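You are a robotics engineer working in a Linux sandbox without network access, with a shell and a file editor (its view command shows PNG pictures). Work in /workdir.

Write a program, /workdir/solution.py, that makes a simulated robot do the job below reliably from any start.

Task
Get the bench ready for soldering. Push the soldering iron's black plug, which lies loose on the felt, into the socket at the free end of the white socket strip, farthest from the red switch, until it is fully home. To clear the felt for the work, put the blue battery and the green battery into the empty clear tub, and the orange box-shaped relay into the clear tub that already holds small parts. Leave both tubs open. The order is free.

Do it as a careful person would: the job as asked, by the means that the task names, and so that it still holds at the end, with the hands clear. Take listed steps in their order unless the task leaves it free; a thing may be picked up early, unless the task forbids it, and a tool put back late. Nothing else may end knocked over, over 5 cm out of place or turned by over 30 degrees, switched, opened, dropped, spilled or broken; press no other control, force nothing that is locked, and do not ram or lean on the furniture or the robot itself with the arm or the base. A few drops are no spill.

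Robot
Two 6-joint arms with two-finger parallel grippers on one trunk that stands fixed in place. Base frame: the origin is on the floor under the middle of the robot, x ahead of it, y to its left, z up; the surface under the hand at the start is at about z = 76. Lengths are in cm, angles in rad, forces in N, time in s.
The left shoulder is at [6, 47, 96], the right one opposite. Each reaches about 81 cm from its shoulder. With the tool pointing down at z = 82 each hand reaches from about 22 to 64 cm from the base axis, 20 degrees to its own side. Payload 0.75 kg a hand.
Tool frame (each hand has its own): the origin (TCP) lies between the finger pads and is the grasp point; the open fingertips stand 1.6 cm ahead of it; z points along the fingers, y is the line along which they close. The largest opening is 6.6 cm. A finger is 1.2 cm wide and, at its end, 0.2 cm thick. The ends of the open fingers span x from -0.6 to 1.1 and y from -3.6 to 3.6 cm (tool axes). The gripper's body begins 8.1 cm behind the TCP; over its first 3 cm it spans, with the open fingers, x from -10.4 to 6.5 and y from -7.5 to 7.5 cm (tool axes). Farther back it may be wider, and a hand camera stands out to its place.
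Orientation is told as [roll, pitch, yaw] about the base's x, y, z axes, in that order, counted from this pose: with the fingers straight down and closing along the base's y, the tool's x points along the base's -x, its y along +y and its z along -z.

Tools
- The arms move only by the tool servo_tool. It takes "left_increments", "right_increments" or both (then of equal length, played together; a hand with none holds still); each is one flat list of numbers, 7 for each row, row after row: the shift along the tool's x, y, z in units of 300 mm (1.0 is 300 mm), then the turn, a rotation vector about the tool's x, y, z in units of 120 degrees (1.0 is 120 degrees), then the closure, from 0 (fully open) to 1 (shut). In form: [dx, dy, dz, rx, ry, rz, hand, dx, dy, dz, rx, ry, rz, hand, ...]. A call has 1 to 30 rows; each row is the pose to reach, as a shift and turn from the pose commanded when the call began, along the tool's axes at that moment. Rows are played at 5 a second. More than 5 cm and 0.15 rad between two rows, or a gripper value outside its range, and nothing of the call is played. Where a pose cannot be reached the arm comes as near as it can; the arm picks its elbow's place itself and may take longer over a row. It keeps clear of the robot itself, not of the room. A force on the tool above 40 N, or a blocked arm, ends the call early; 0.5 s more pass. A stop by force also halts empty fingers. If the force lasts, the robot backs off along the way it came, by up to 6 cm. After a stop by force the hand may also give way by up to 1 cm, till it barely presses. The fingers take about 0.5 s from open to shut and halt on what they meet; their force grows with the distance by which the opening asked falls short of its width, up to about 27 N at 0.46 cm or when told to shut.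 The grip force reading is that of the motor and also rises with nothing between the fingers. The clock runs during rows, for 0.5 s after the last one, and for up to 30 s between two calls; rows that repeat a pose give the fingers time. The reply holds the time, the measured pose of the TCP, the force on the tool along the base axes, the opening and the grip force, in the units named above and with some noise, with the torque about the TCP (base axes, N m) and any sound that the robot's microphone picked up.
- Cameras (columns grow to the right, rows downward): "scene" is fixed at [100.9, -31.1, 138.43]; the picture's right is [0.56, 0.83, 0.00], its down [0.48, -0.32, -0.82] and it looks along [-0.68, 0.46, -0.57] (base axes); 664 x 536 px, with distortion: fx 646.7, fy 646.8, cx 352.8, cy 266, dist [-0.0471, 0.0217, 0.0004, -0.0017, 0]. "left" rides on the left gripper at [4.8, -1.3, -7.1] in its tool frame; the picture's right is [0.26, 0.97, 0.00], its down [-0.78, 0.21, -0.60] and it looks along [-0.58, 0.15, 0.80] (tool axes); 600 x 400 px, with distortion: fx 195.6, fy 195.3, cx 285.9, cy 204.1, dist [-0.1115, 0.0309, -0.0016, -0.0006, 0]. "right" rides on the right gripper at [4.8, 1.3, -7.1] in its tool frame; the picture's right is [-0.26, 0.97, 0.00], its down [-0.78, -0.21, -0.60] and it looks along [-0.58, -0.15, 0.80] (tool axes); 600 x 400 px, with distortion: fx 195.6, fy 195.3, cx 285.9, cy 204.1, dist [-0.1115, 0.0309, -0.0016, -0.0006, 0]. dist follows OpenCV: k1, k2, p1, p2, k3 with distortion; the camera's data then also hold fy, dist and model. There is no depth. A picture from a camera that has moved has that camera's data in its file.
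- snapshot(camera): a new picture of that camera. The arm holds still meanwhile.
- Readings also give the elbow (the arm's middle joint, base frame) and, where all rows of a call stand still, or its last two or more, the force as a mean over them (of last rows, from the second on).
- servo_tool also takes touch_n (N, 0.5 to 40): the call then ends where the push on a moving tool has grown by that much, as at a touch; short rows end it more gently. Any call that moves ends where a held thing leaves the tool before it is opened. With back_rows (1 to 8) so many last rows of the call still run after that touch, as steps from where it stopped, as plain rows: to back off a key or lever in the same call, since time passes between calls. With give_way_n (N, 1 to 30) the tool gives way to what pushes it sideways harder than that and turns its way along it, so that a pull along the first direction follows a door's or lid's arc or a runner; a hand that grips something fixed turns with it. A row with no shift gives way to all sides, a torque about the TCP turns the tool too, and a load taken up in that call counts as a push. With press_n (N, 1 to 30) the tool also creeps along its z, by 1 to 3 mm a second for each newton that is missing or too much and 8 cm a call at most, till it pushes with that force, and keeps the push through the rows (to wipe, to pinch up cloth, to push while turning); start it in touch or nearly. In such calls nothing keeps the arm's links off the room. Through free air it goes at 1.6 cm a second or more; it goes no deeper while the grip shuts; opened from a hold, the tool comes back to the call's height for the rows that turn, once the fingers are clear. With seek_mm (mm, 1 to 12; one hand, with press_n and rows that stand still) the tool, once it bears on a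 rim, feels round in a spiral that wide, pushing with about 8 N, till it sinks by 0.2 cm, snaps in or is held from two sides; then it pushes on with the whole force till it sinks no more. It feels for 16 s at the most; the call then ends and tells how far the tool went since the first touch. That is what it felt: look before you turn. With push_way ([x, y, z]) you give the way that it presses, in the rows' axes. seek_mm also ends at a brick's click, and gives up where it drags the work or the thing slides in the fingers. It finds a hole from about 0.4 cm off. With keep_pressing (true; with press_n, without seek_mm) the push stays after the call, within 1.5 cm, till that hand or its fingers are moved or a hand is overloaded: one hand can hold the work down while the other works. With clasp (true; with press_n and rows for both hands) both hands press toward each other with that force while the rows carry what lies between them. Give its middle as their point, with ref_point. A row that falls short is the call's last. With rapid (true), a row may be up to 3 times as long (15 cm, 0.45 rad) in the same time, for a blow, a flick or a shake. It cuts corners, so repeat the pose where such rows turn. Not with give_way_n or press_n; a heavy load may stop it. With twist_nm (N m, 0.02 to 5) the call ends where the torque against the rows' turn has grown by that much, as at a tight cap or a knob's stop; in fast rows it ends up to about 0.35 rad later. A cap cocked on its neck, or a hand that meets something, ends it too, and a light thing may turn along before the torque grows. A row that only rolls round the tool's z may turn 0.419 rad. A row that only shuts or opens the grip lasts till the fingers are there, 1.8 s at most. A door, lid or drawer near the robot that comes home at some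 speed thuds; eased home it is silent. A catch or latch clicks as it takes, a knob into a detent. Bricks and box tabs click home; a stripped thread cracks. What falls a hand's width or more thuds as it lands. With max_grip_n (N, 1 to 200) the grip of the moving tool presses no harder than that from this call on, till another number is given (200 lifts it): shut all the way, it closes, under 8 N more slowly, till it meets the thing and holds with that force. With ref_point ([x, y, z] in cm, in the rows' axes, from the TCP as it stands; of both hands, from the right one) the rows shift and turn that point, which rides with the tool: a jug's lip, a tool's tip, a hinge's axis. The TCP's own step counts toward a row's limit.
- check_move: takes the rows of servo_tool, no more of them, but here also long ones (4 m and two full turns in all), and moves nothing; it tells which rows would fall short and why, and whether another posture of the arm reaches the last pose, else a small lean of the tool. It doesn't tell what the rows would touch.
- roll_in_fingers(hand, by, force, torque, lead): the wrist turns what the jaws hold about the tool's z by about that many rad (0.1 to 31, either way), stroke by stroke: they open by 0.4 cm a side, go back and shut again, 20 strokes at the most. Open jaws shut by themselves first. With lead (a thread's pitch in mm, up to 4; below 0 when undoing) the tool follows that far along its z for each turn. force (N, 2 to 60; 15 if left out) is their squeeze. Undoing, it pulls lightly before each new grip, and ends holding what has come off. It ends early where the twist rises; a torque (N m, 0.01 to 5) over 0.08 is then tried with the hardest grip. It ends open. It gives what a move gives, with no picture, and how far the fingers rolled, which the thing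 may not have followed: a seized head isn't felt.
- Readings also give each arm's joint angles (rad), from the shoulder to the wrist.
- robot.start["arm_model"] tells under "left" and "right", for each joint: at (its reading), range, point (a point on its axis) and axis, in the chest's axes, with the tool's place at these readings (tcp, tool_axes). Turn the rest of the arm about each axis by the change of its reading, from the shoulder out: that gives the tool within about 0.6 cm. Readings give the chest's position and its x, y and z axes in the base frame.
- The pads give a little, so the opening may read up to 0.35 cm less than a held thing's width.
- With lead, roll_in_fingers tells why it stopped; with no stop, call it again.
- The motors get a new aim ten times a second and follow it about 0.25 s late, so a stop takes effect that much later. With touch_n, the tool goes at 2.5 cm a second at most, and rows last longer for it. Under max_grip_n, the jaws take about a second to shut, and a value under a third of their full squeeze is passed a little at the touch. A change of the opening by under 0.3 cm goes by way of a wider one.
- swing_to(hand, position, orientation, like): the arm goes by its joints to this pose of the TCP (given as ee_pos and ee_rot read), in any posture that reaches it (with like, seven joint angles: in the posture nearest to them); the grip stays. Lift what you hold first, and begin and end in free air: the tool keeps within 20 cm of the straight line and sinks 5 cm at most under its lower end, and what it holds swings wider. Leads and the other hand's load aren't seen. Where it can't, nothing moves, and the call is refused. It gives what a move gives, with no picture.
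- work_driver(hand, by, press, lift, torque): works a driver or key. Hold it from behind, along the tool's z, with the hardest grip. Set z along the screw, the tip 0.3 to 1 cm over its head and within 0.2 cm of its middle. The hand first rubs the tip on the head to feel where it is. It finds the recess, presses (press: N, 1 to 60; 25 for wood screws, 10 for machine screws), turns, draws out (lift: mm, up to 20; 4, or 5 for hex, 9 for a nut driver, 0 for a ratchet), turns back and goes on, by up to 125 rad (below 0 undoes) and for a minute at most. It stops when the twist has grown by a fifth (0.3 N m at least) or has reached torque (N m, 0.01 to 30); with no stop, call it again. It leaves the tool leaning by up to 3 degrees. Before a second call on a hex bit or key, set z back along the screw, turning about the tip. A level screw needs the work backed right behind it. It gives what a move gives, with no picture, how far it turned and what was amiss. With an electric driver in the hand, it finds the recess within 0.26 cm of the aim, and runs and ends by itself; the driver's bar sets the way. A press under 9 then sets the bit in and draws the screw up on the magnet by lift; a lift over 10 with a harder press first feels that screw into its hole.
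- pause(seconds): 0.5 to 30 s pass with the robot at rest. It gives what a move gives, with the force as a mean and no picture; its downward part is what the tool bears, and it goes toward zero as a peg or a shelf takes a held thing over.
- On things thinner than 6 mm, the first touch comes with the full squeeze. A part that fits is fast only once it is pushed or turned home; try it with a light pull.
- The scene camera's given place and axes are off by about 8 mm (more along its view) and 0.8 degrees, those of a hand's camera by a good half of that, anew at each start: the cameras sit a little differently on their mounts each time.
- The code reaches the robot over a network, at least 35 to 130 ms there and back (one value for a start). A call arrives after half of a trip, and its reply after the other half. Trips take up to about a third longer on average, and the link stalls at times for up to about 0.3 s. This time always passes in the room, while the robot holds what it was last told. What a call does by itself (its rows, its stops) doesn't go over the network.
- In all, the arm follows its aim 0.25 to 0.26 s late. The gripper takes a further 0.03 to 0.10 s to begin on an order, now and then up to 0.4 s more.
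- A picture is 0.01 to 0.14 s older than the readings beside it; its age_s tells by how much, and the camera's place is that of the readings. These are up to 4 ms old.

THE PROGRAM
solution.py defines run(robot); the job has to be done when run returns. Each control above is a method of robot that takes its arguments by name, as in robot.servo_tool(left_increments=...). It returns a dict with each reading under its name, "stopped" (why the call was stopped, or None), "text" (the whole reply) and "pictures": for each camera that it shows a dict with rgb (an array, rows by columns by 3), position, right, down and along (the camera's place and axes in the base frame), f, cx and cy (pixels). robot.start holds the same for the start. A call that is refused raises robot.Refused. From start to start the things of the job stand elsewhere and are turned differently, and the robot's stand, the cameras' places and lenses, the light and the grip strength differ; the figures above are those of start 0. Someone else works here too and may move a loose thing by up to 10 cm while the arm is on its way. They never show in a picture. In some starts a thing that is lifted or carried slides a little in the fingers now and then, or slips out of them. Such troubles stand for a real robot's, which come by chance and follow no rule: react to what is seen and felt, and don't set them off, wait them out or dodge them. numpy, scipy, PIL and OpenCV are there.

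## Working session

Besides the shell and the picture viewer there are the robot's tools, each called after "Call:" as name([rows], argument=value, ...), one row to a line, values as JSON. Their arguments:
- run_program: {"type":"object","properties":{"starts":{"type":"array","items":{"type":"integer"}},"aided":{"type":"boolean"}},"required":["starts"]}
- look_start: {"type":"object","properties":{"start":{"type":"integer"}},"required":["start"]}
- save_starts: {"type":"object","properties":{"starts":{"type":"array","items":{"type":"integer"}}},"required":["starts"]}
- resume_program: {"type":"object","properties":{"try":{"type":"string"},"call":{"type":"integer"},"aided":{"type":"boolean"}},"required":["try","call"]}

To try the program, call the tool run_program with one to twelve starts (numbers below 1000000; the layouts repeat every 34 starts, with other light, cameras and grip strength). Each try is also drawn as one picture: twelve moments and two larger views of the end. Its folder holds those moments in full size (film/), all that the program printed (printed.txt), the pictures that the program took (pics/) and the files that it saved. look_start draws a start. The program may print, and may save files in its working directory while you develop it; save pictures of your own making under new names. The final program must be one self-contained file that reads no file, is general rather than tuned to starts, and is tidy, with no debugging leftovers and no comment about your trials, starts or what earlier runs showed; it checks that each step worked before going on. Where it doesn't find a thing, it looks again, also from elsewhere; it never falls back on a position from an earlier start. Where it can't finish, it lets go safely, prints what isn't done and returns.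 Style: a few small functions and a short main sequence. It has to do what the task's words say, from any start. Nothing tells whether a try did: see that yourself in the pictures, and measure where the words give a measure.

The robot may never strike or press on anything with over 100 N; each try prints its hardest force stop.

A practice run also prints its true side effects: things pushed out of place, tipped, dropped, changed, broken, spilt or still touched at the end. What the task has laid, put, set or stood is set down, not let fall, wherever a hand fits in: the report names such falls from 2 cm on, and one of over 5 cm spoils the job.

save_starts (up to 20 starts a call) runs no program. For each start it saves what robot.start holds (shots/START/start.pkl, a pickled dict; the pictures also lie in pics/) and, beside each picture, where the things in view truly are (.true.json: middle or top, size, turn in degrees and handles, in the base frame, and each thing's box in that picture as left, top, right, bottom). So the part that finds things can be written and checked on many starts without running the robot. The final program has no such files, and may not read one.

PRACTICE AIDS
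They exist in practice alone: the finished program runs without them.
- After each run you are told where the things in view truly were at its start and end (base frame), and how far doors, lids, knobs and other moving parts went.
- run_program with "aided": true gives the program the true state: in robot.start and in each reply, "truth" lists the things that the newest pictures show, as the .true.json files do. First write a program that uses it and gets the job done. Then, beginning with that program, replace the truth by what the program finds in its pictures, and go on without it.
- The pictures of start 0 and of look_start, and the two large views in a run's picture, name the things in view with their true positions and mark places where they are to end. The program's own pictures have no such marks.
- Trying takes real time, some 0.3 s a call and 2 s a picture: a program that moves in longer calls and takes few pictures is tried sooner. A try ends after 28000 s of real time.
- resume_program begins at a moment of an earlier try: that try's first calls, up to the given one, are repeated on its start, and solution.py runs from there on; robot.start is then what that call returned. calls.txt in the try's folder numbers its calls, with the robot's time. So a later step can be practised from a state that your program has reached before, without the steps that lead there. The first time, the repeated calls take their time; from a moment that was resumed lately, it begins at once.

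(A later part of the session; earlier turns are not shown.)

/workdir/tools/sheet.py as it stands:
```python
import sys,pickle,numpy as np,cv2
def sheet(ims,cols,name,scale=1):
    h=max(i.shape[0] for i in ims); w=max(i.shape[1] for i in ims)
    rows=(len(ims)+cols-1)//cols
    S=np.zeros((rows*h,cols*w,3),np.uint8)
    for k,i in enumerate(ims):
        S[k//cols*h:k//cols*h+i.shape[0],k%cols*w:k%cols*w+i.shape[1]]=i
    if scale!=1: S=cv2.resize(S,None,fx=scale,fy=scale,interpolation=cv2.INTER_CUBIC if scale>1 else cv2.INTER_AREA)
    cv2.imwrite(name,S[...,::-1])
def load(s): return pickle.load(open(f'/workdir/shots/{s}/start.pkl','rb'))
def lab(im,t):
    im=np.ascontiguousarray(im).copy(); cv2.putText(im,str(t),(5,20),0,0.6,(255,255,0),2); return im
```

View /workdir/view/sc0.png

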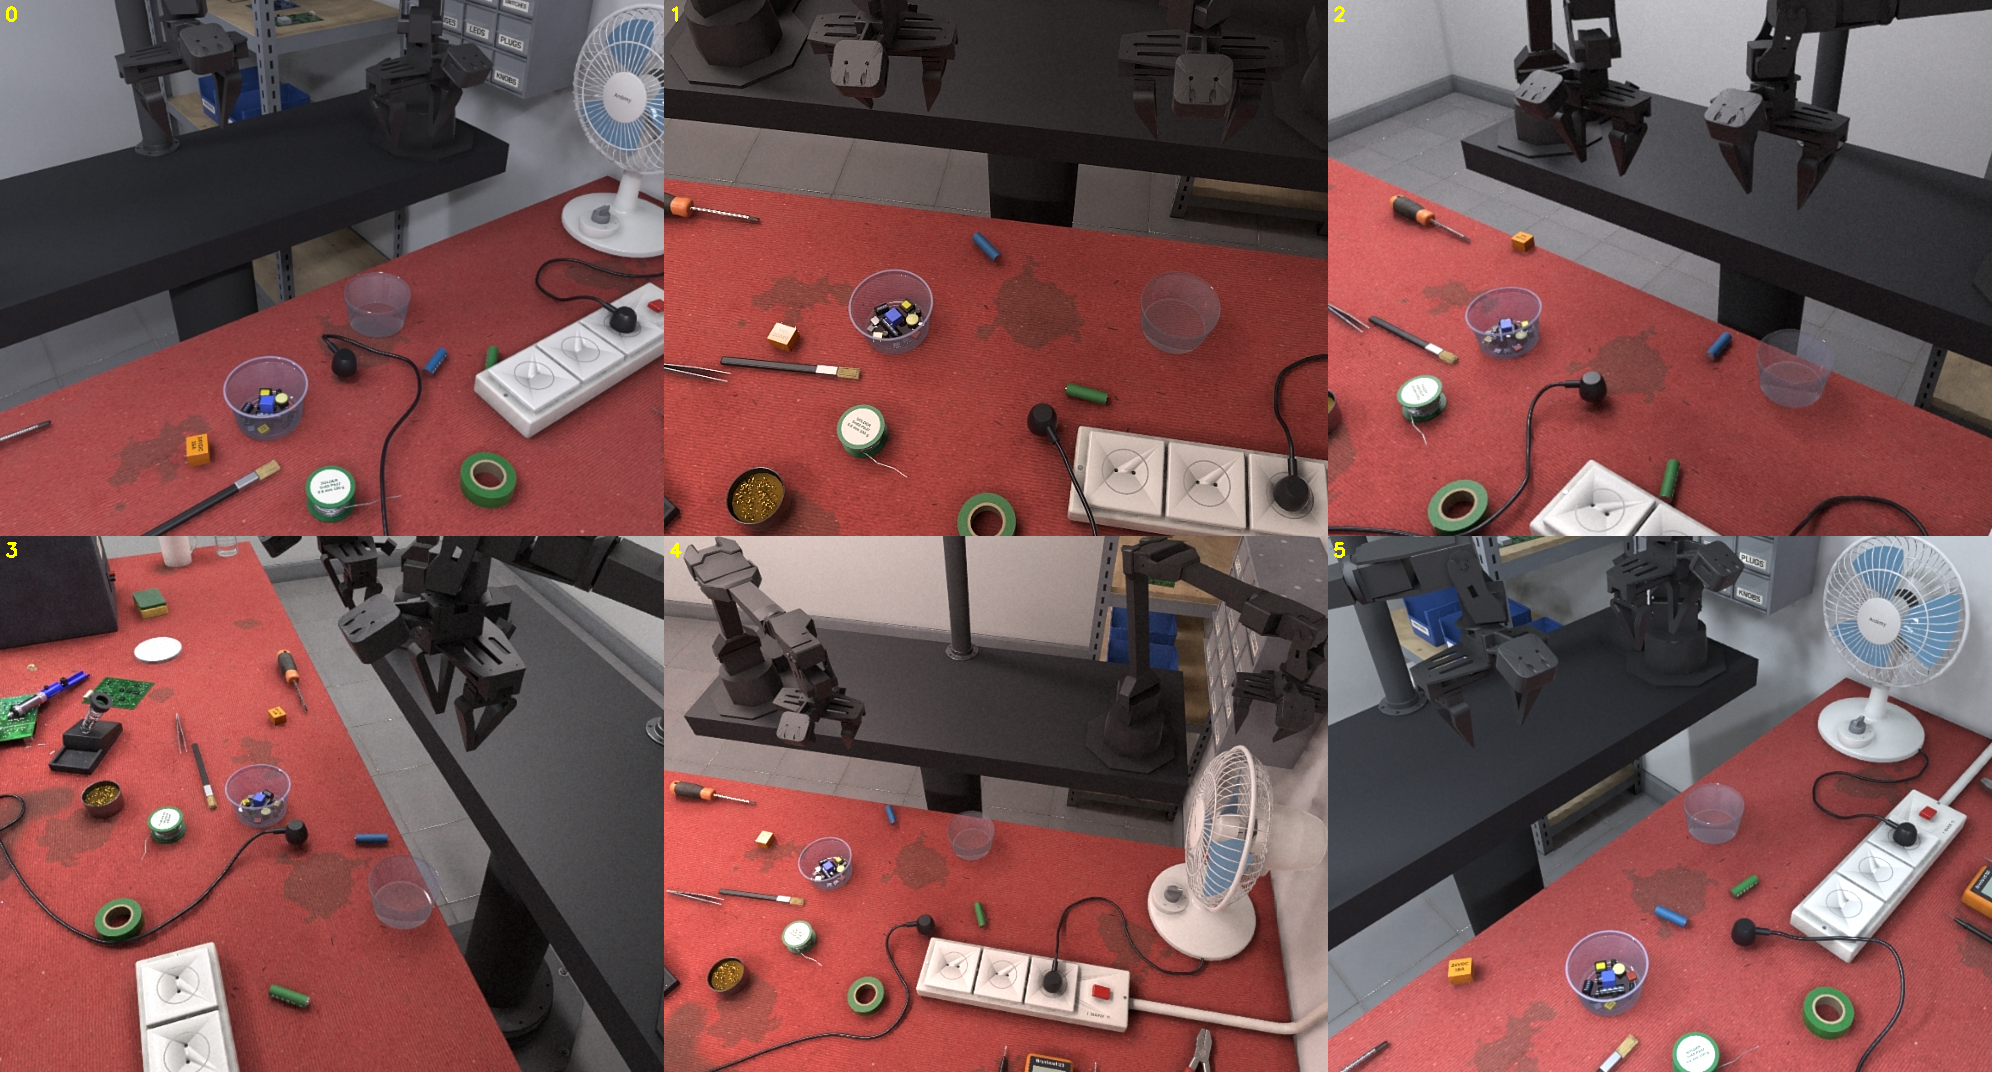

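View /workdir/view/sc6.png

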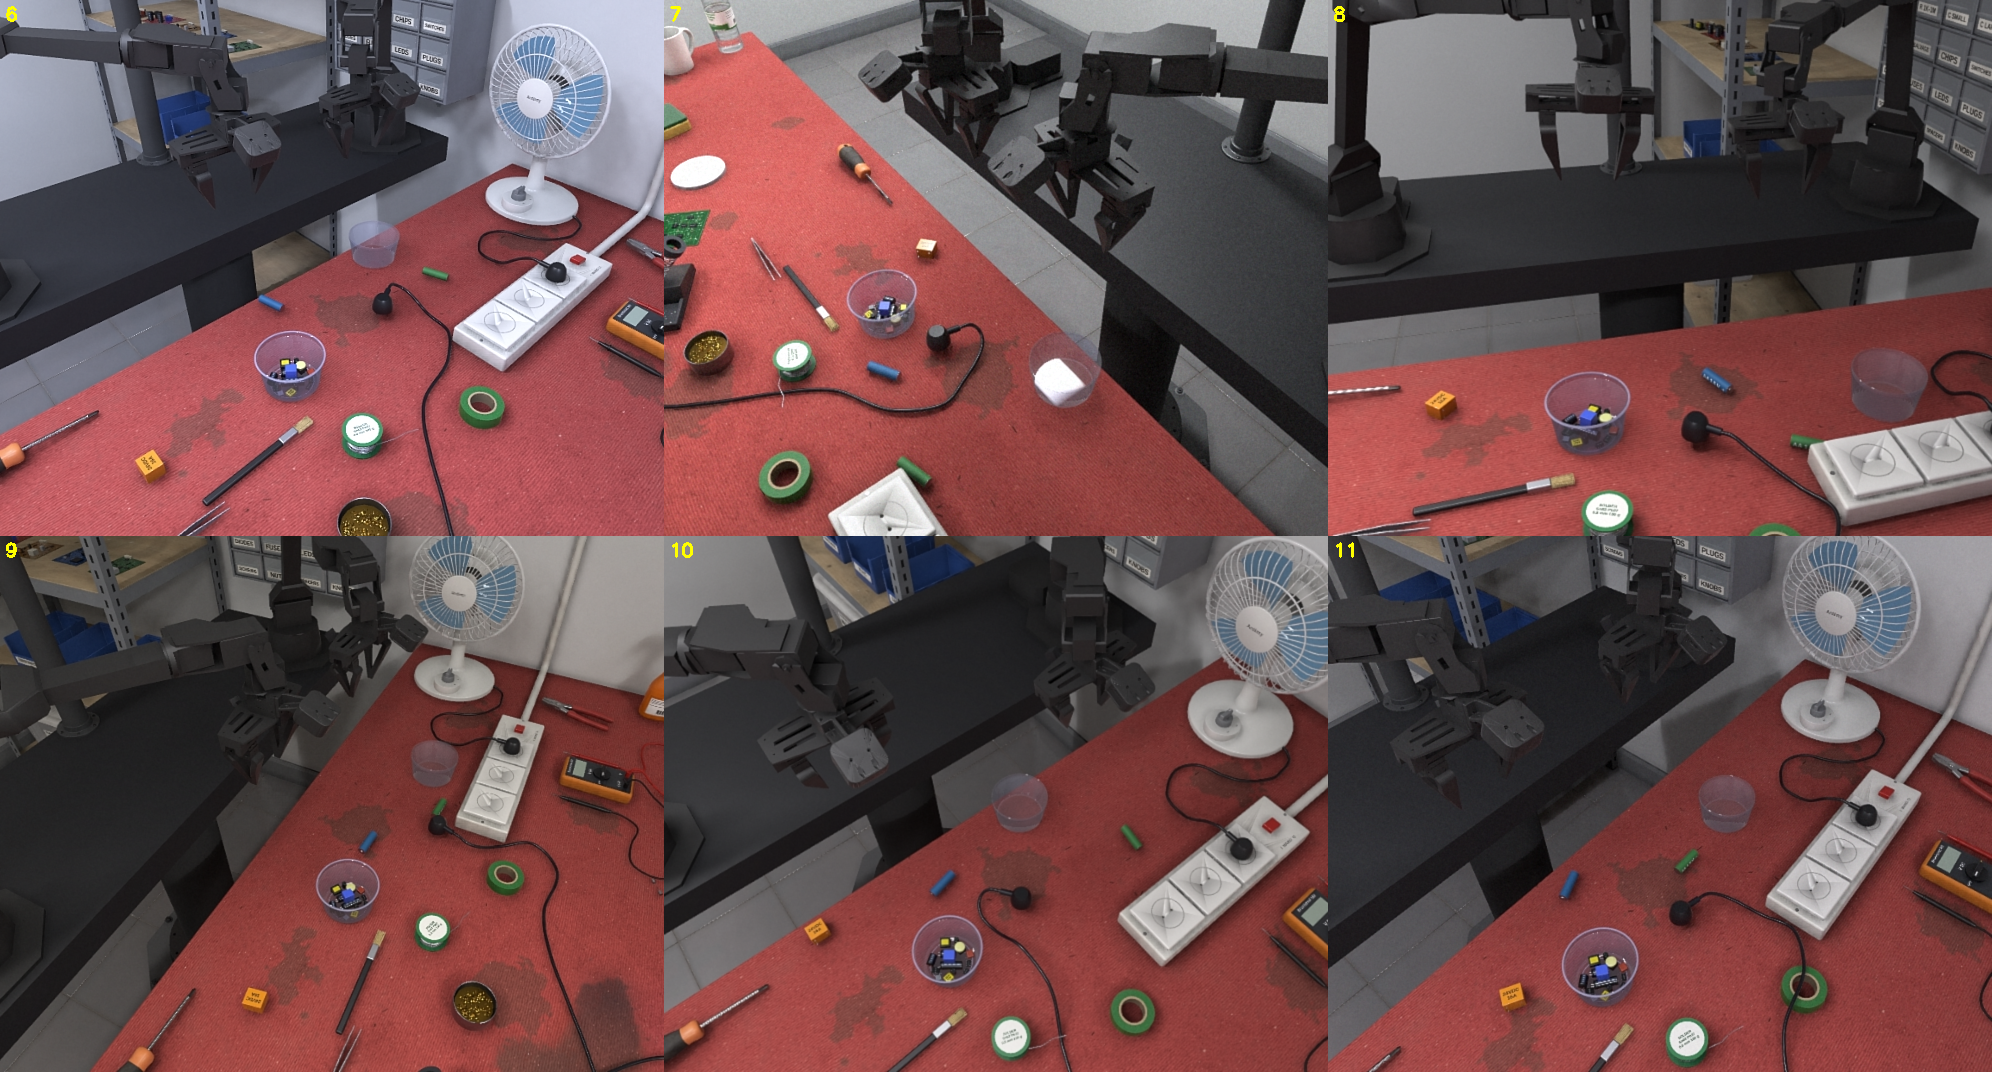

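View /workdir/view/sc12.png

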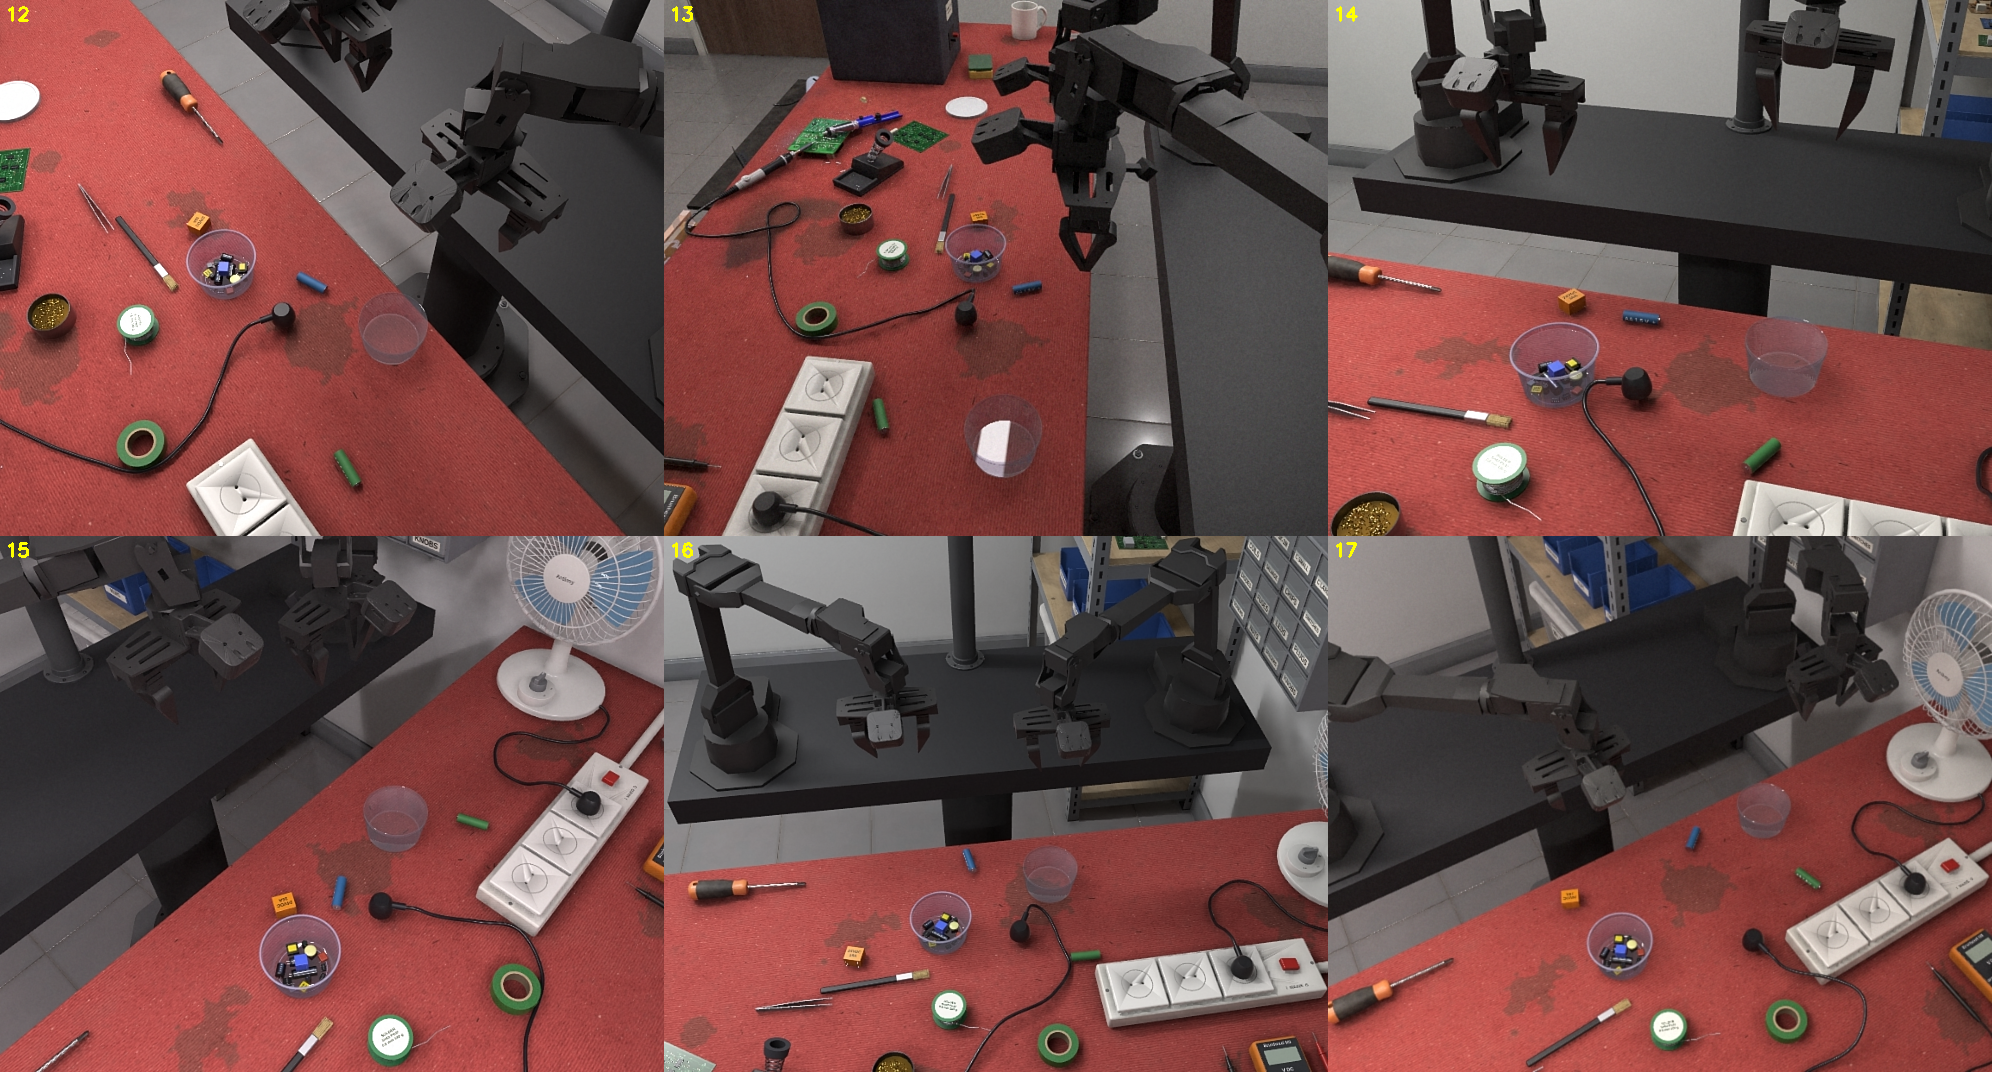

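View /workdir/view/sc18.png

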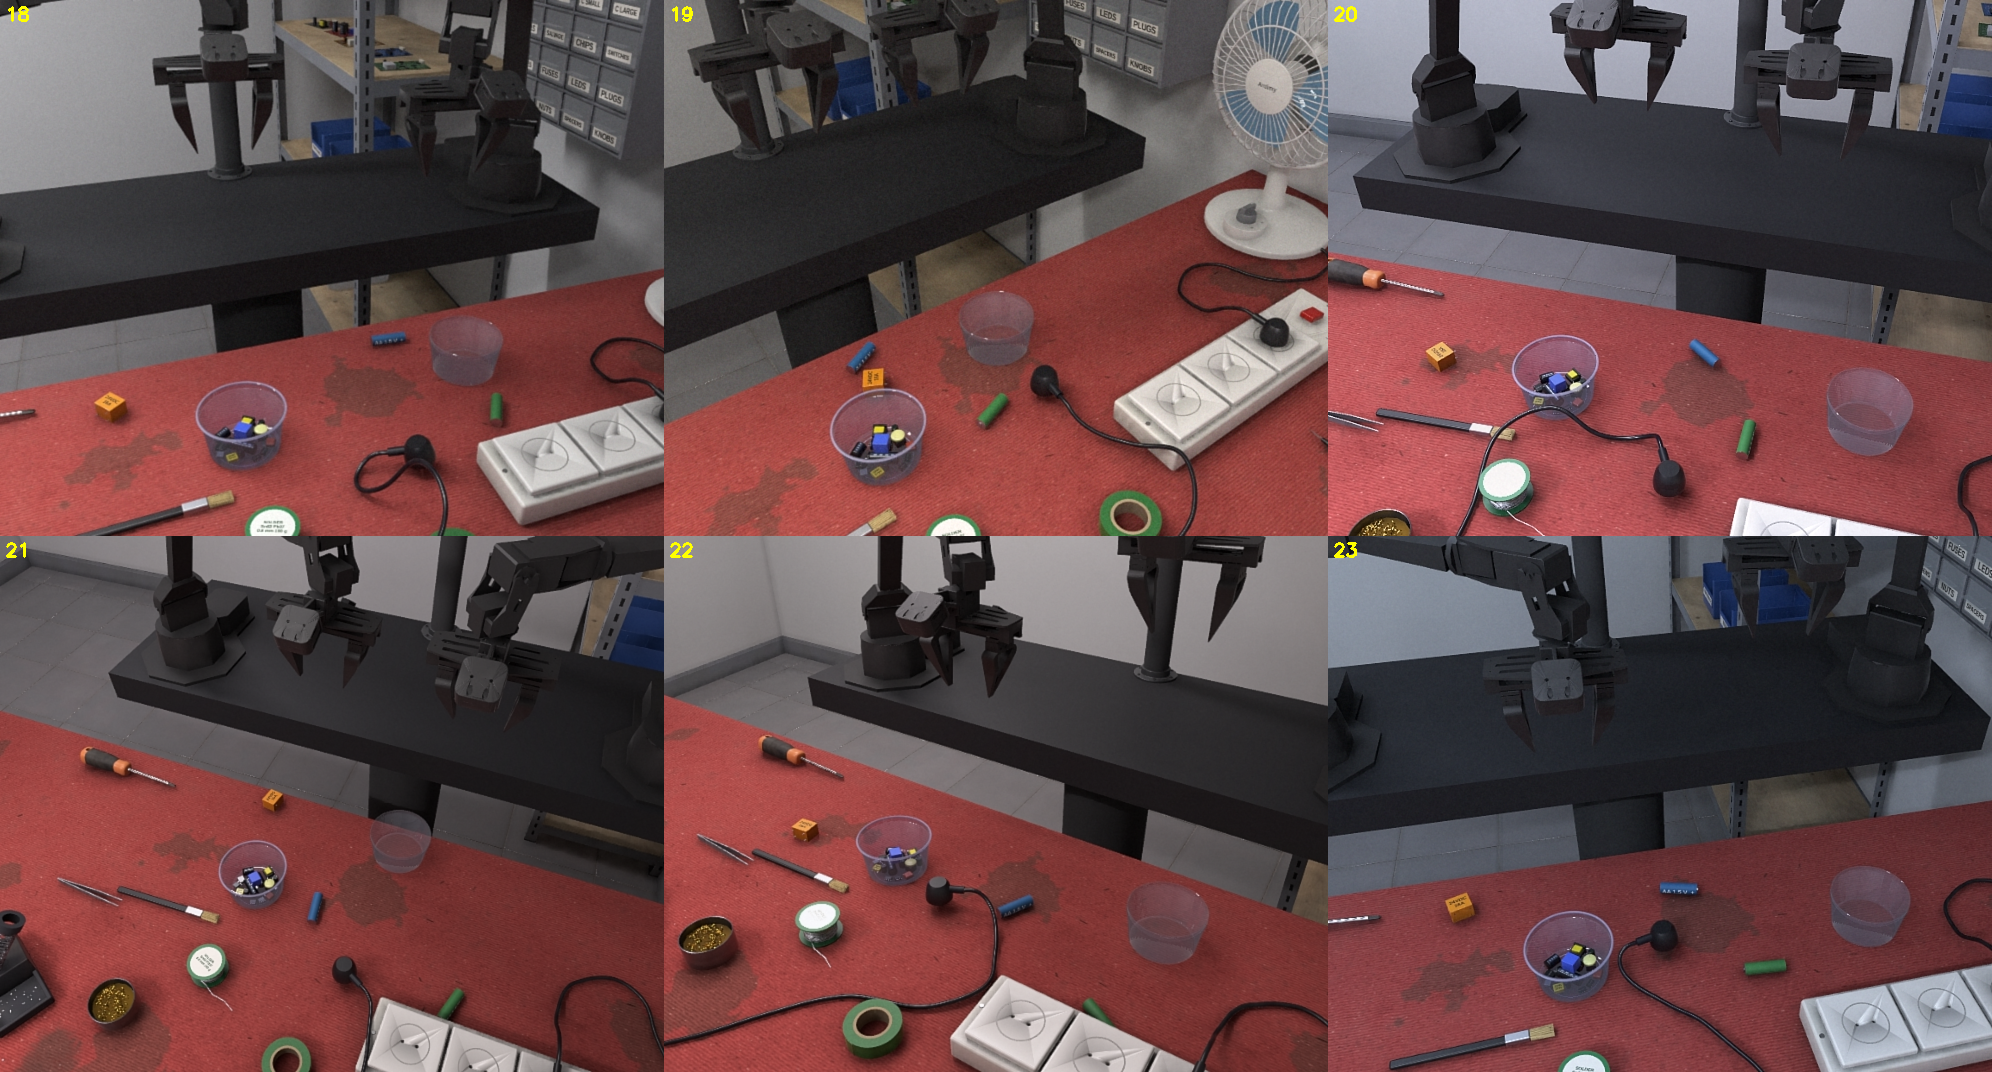

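View /workdir/view/sc24.png

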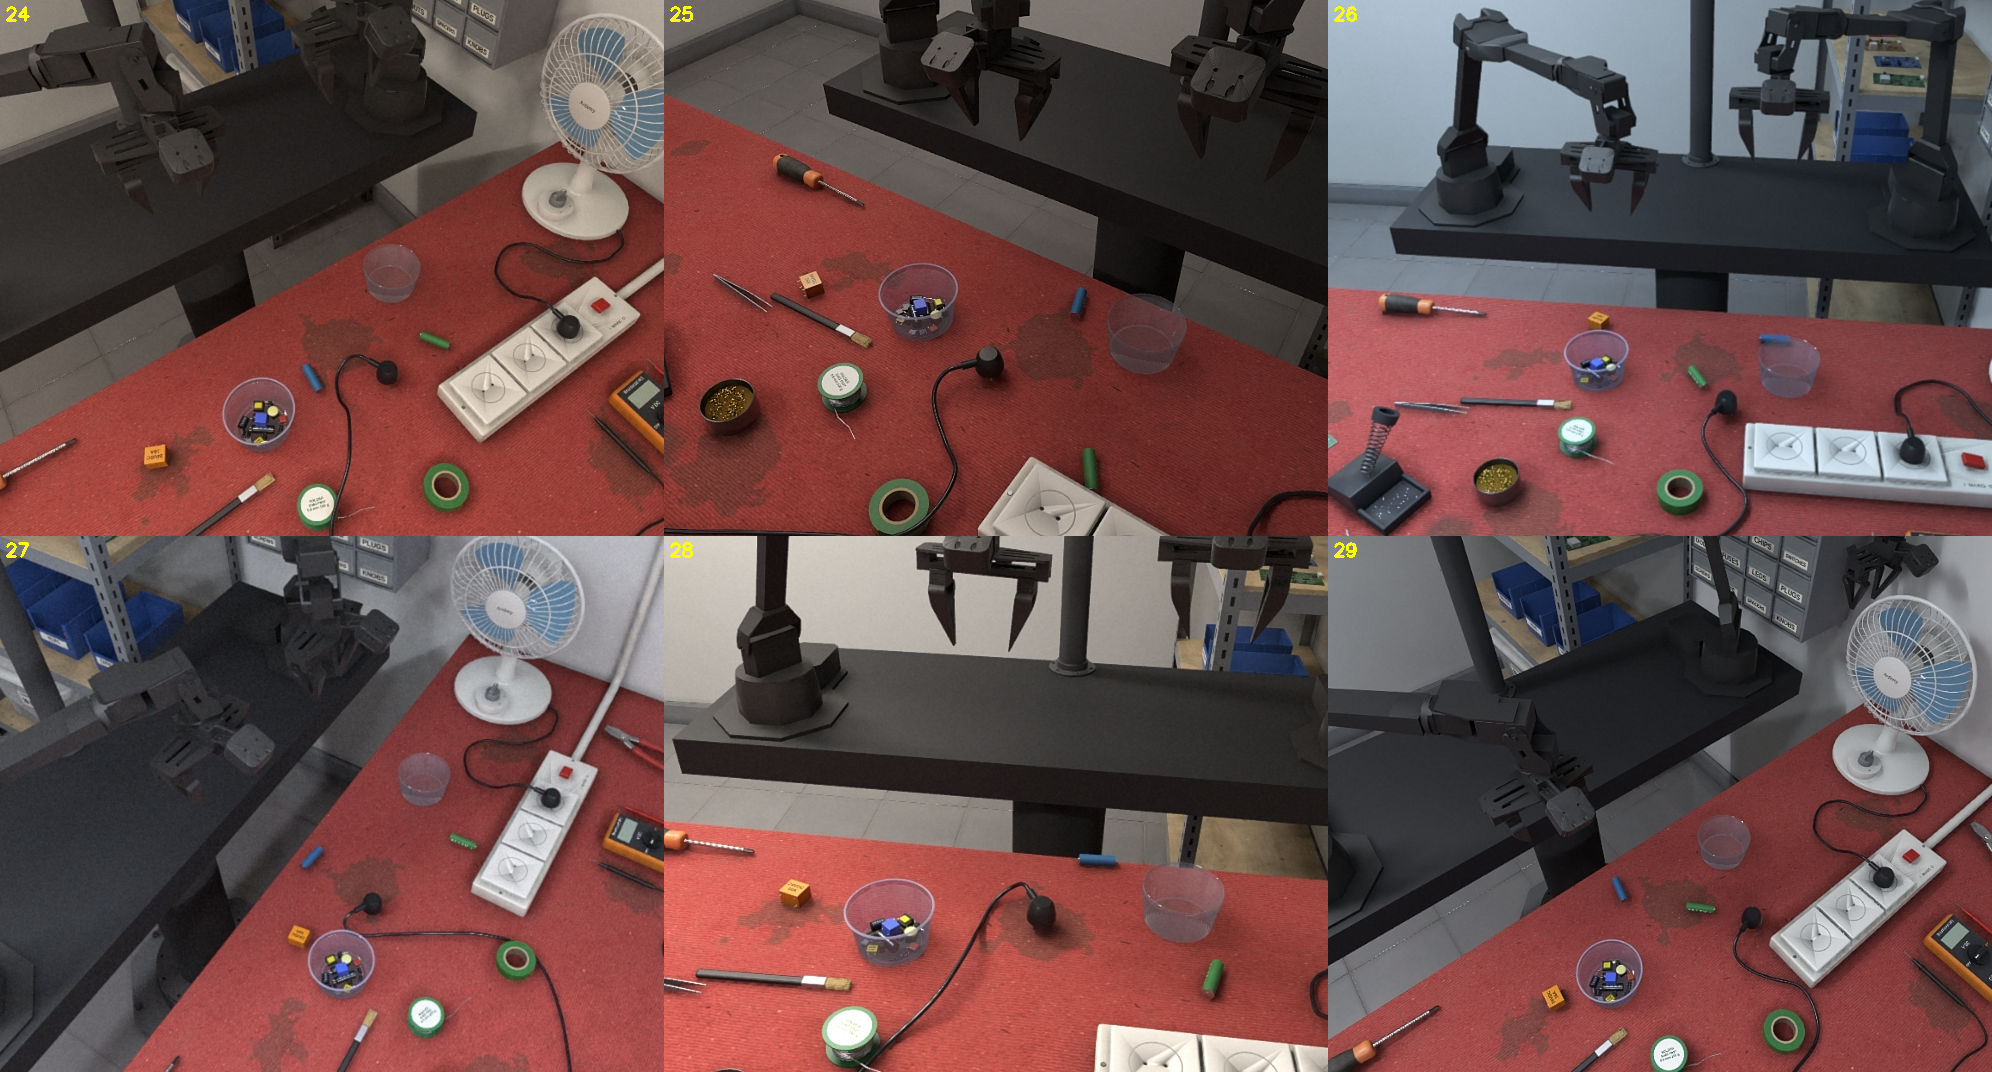

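View /workdir/view/sc30.png

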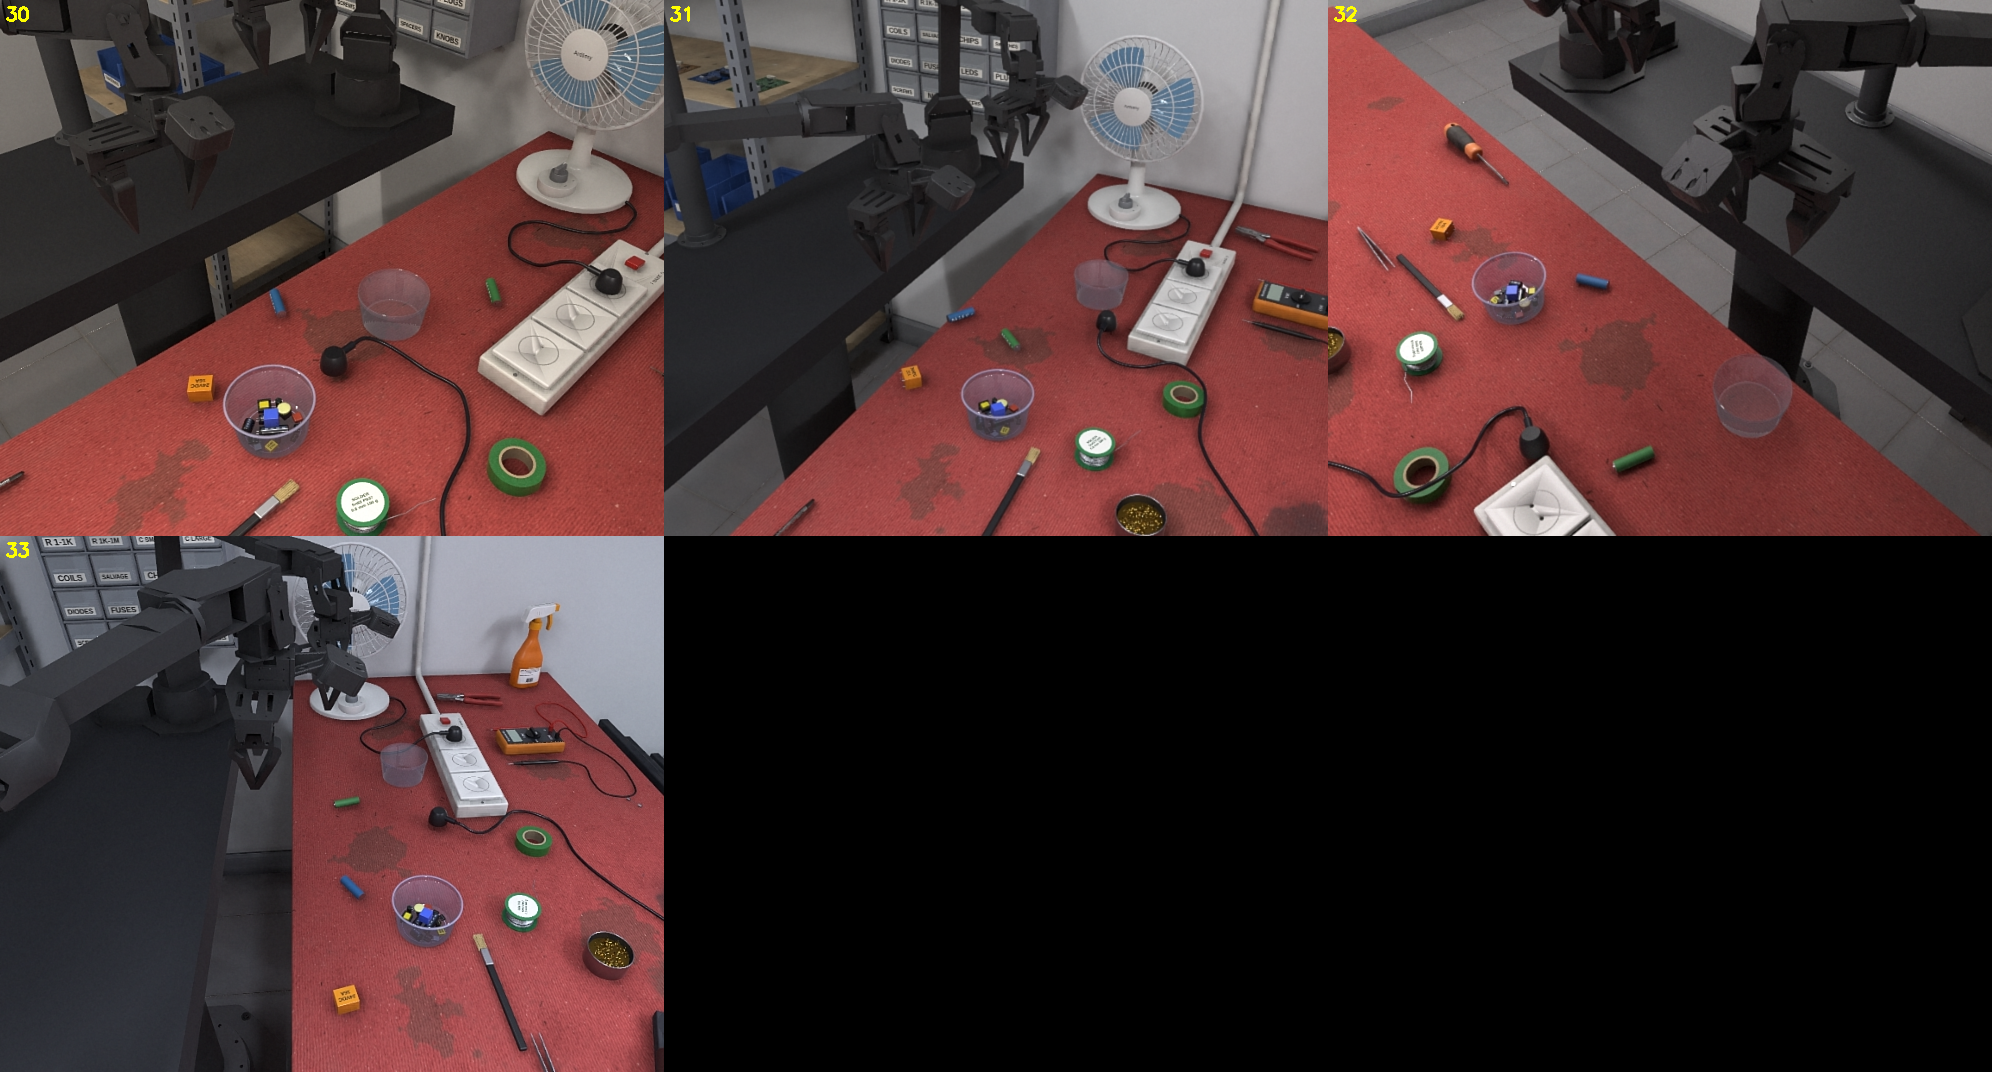

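```bash
cd /workdir; cat > tools/crop.py <<'E'
import sys,json; sys.path.insert(0,'/workdir/tools')
from sheet import *
def crops(name,starts,half,scale,gain=1,cam='scene'):
    out=[]
    for s in starts:
        im=load(s)['pictures'][cam]['rgb']
        for t in json.load(open(f'/workdir/shots/{s}/pics/000_{cam}.true.json'))['things']:
            if t['name']==name and 'box' in t:
                b=t['box']; cx,cy=(b[0]+b[2])/2,(b[1]+b[3])/2
                c=cv2.getRectSubPix(im,(2*half,2*half),(cx,cy))
                c=(255*(c/255.)**(1/gain)).astype(np.uint8)
                c=cv2.resize(c,None,fx=scale,fy=scale,interpolation=cv2.INTER_CUBIC)
                out.append(lab(c,f"{s} y{t['yaw']:.0f} t{t['tilt']}"))
    return out
E
python3 -c "
import sys; sys.path.insert(0,'tools')
from crop import *
sheet(crops('soldering iron plug',[0,1,2,8,14,18,19,20,22,23,25,28,30,32,13],35,5,1.8),5,'view/a.png')
sheet(crops('socket',[1,2,8,12,18,22,25,30],55,4,0.6),4,'view/b.png')
"
```

```text
(no output)
```

View /workdir/view/a.png

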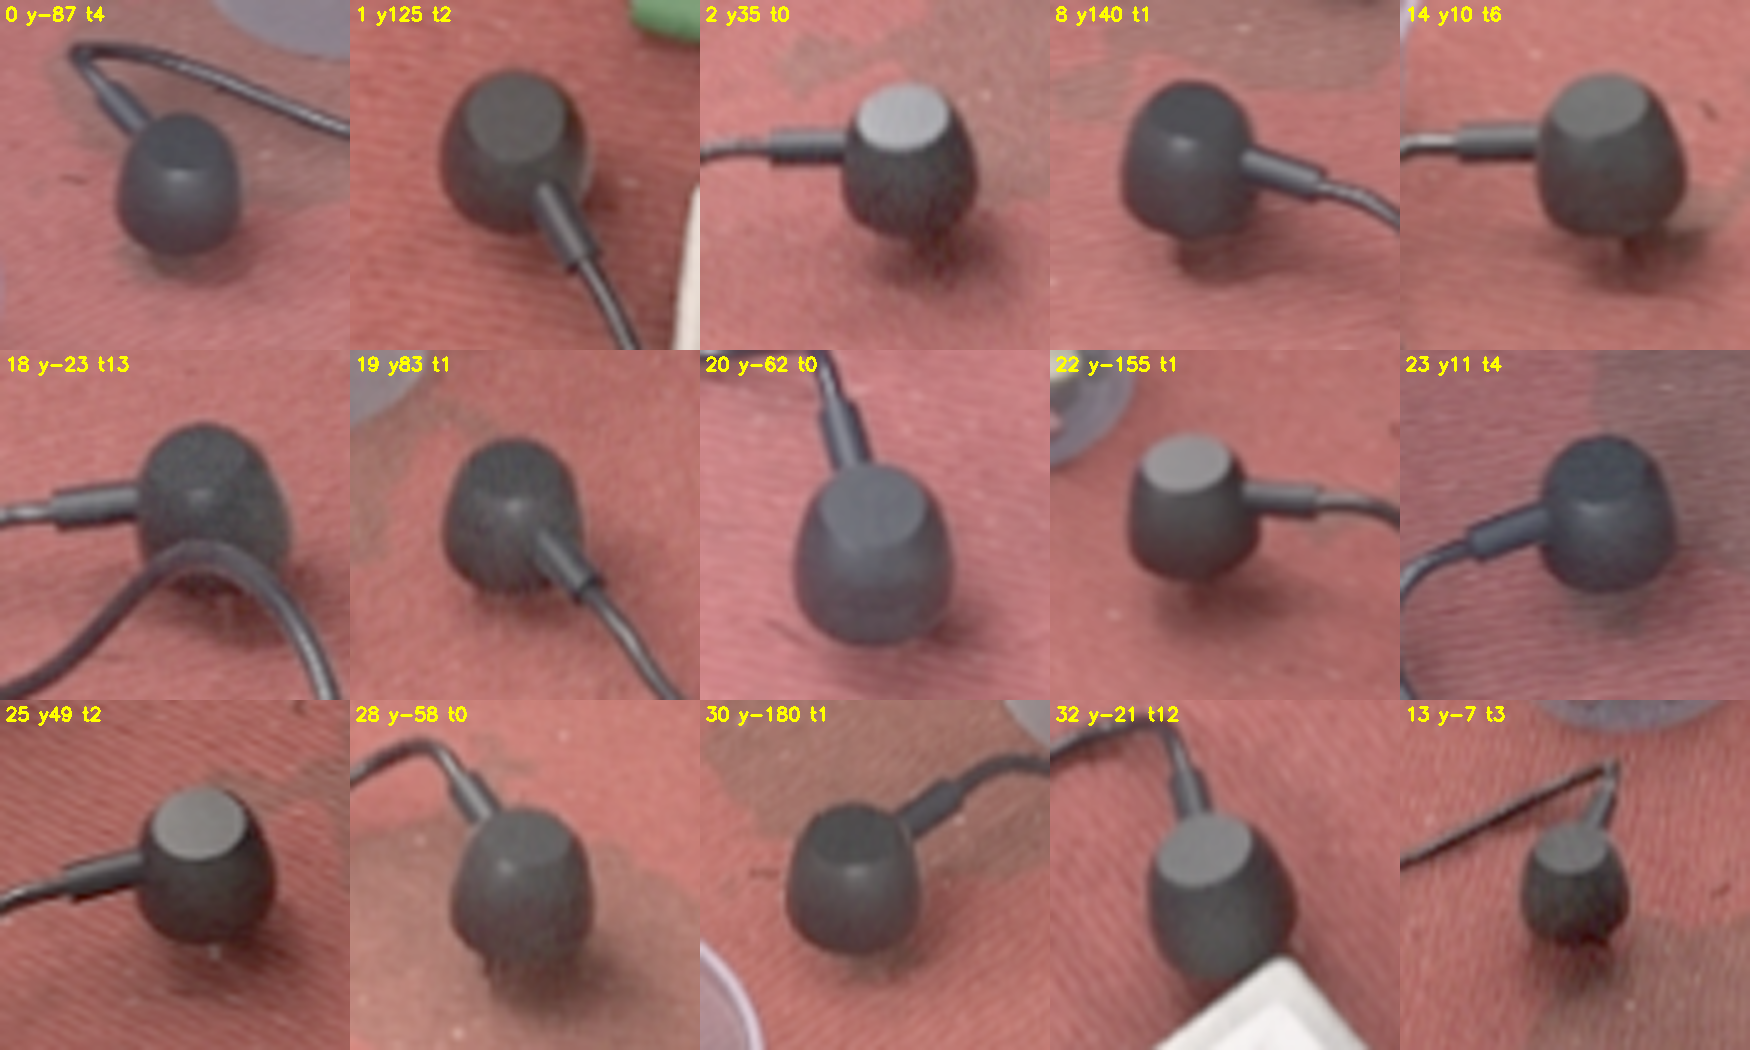

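View /workdir/view/b.png

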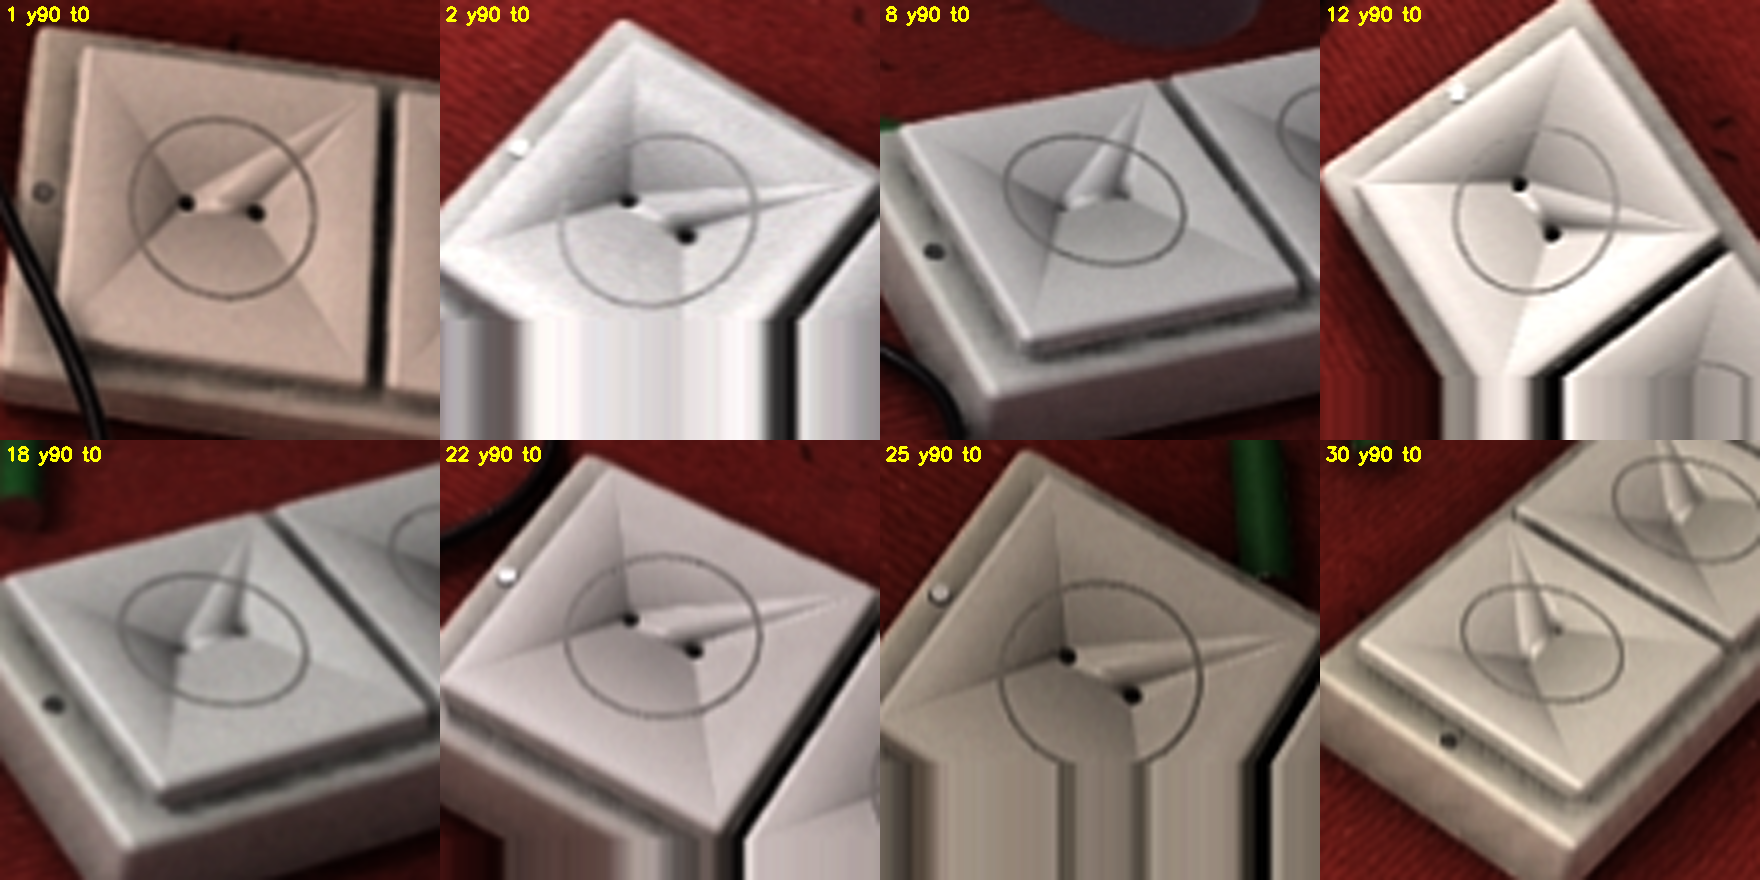

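```bash
cd /workdir; mkdir -p exp; cat > exp/base.py <<'E'
import pickle, time
import numpy as np
from scipy.spatial.transform import Rotation as Rot
R0=np.diag([-1.,1,-1])
def pose(r,s): return np.array(r[s+'_ee_pos'],float), Rot.from_euler('xyz',r[s+'_ee_rot']).as_matrix()@R0
def ori(az,tilt,roll=0):
    return Rot.from_euler('ZYZ',[az,-tilt,roll],degrees=True).as_matrix()@R0
LOG=[]
class Bot:
    def __init__(s,robot):
        s.robot=robot; s.r=robot.start; s.grip={'left':0,'right':0}; LOG.append(('start',robot.start))
    def call(s,name,tag='',**k):
        t=time.time(); r=getattr(s.robot,name)(**k)
        s.r={**s.r,**r}; LOG.append((tag or name,dict(r))); s.dt=time.time()-t
        return r
    def move(s,h,p,R=None,grip=None,step=3.,hold=1,tag='',**k):
        p0,Rm=pose(s.r,h)
        if R is None: R=Rm
        if grip is not None: s.grip[h]=grip
        d=Rm.T@(np.array(p,float)-p0); w=Rot.from_matrix(Rm.T@R).as_rotvec()
        n=min(30-hold,int(max(np.linalg.norm(d)/step,np.linalg.norm(w)/0.12))+1)
        rows=[[*(d*f/30),*(w*f/np.radians(120)),s.grip[h]] for f in list(np.arange(1,n+1)/n)+[1]*hold]
        r=s.call('servo_tool',tag=tag,**{h+'_increments':[float(x) for x in np.ravel(rows)]},**k)
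        p1,R1=pose(s.r,h)
        print(tag,'t',r['time_s'],'goal',np.round(p,2),'err',np.round(p1-p,2),np.round(np.degrees(Rot.from_matrix(R1@R.T).as_rotvec()),1),'F',r[h+'_ft_force'],'w',r[h+'_width'],r['stopped'],list(r['pictures']),'%.1fs'%s.dt)
        return r
    def go(s,h,p,R=None,n=2,**k):
        for i in range(n): r=s.move(h,p,R,**k)
        return r
    def snap(s,c,tag=''): return s.call('snapshot',tag='snap '+c+' '+tag,camera=c)
def save(): pickle.dump(LOG,open('log.pkl','wb'))
E
cat > exp/e1.py <<'E'
def run(robot):
    b=Bot(robot)
    try:
        r=b.go('left',[45,19,97],ori(0,0)); print(r['text']); print({k:v for k,v in r.items() if k not in('text','pictures','truth')})
        r=b.snap('left'); print(r['text']); print(r.keys(),b.dt)
        for p,R in [([55,19,92],ori(0,0)),([56,22,88],ori(-25,0)),([63,19,92],ori(-25,30)),([65,19,87],ori(-25,30)),([65,19,85],ori(-25,35)),([65,19,86],ori(0,35)),([65,19,86],ori(-55,35))]:
            b.go('left',p,R,n=3); b.snap('left')
        b.snap('scene')
        b.move('left',[65,19,88],ori(-25,30),grip=1); b.snap('left','shut')
        b.move('left',[65,19,88],ori(-25,30),grip=0.5); b.snap('left','half')
        p,R=pose(b.r,'left')
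        for d in [(.1,0,0)]*5+[(-.1,0,0)]*5+[(0,.1,0)]*5+[(0,-.1,0)]*5+[(0,0,.1)]*5+[(0,0,-.1)]*5:
            p1,R1=pose(b.r,'left'); b.move('left',p1+d,R1,tag='small')
        r=b.call('check_move',left_increments=[-0.5,0,0.2,0,0,0,0]); print(r)
        b.go('left',[50,10,95],ori(-40,20)); b.snap('left')
        b.go('left',[47.5,1.5,84],ori(-48,30),grip=0); b.snap('left')
        b.go('left',[47.5,1.5,83.5],ori(-48,40),grip=0); b.snap('left')
    finally: save()
E
cat exp/base.py exp/e1.py > solution.py
```

```text
(no output)
```

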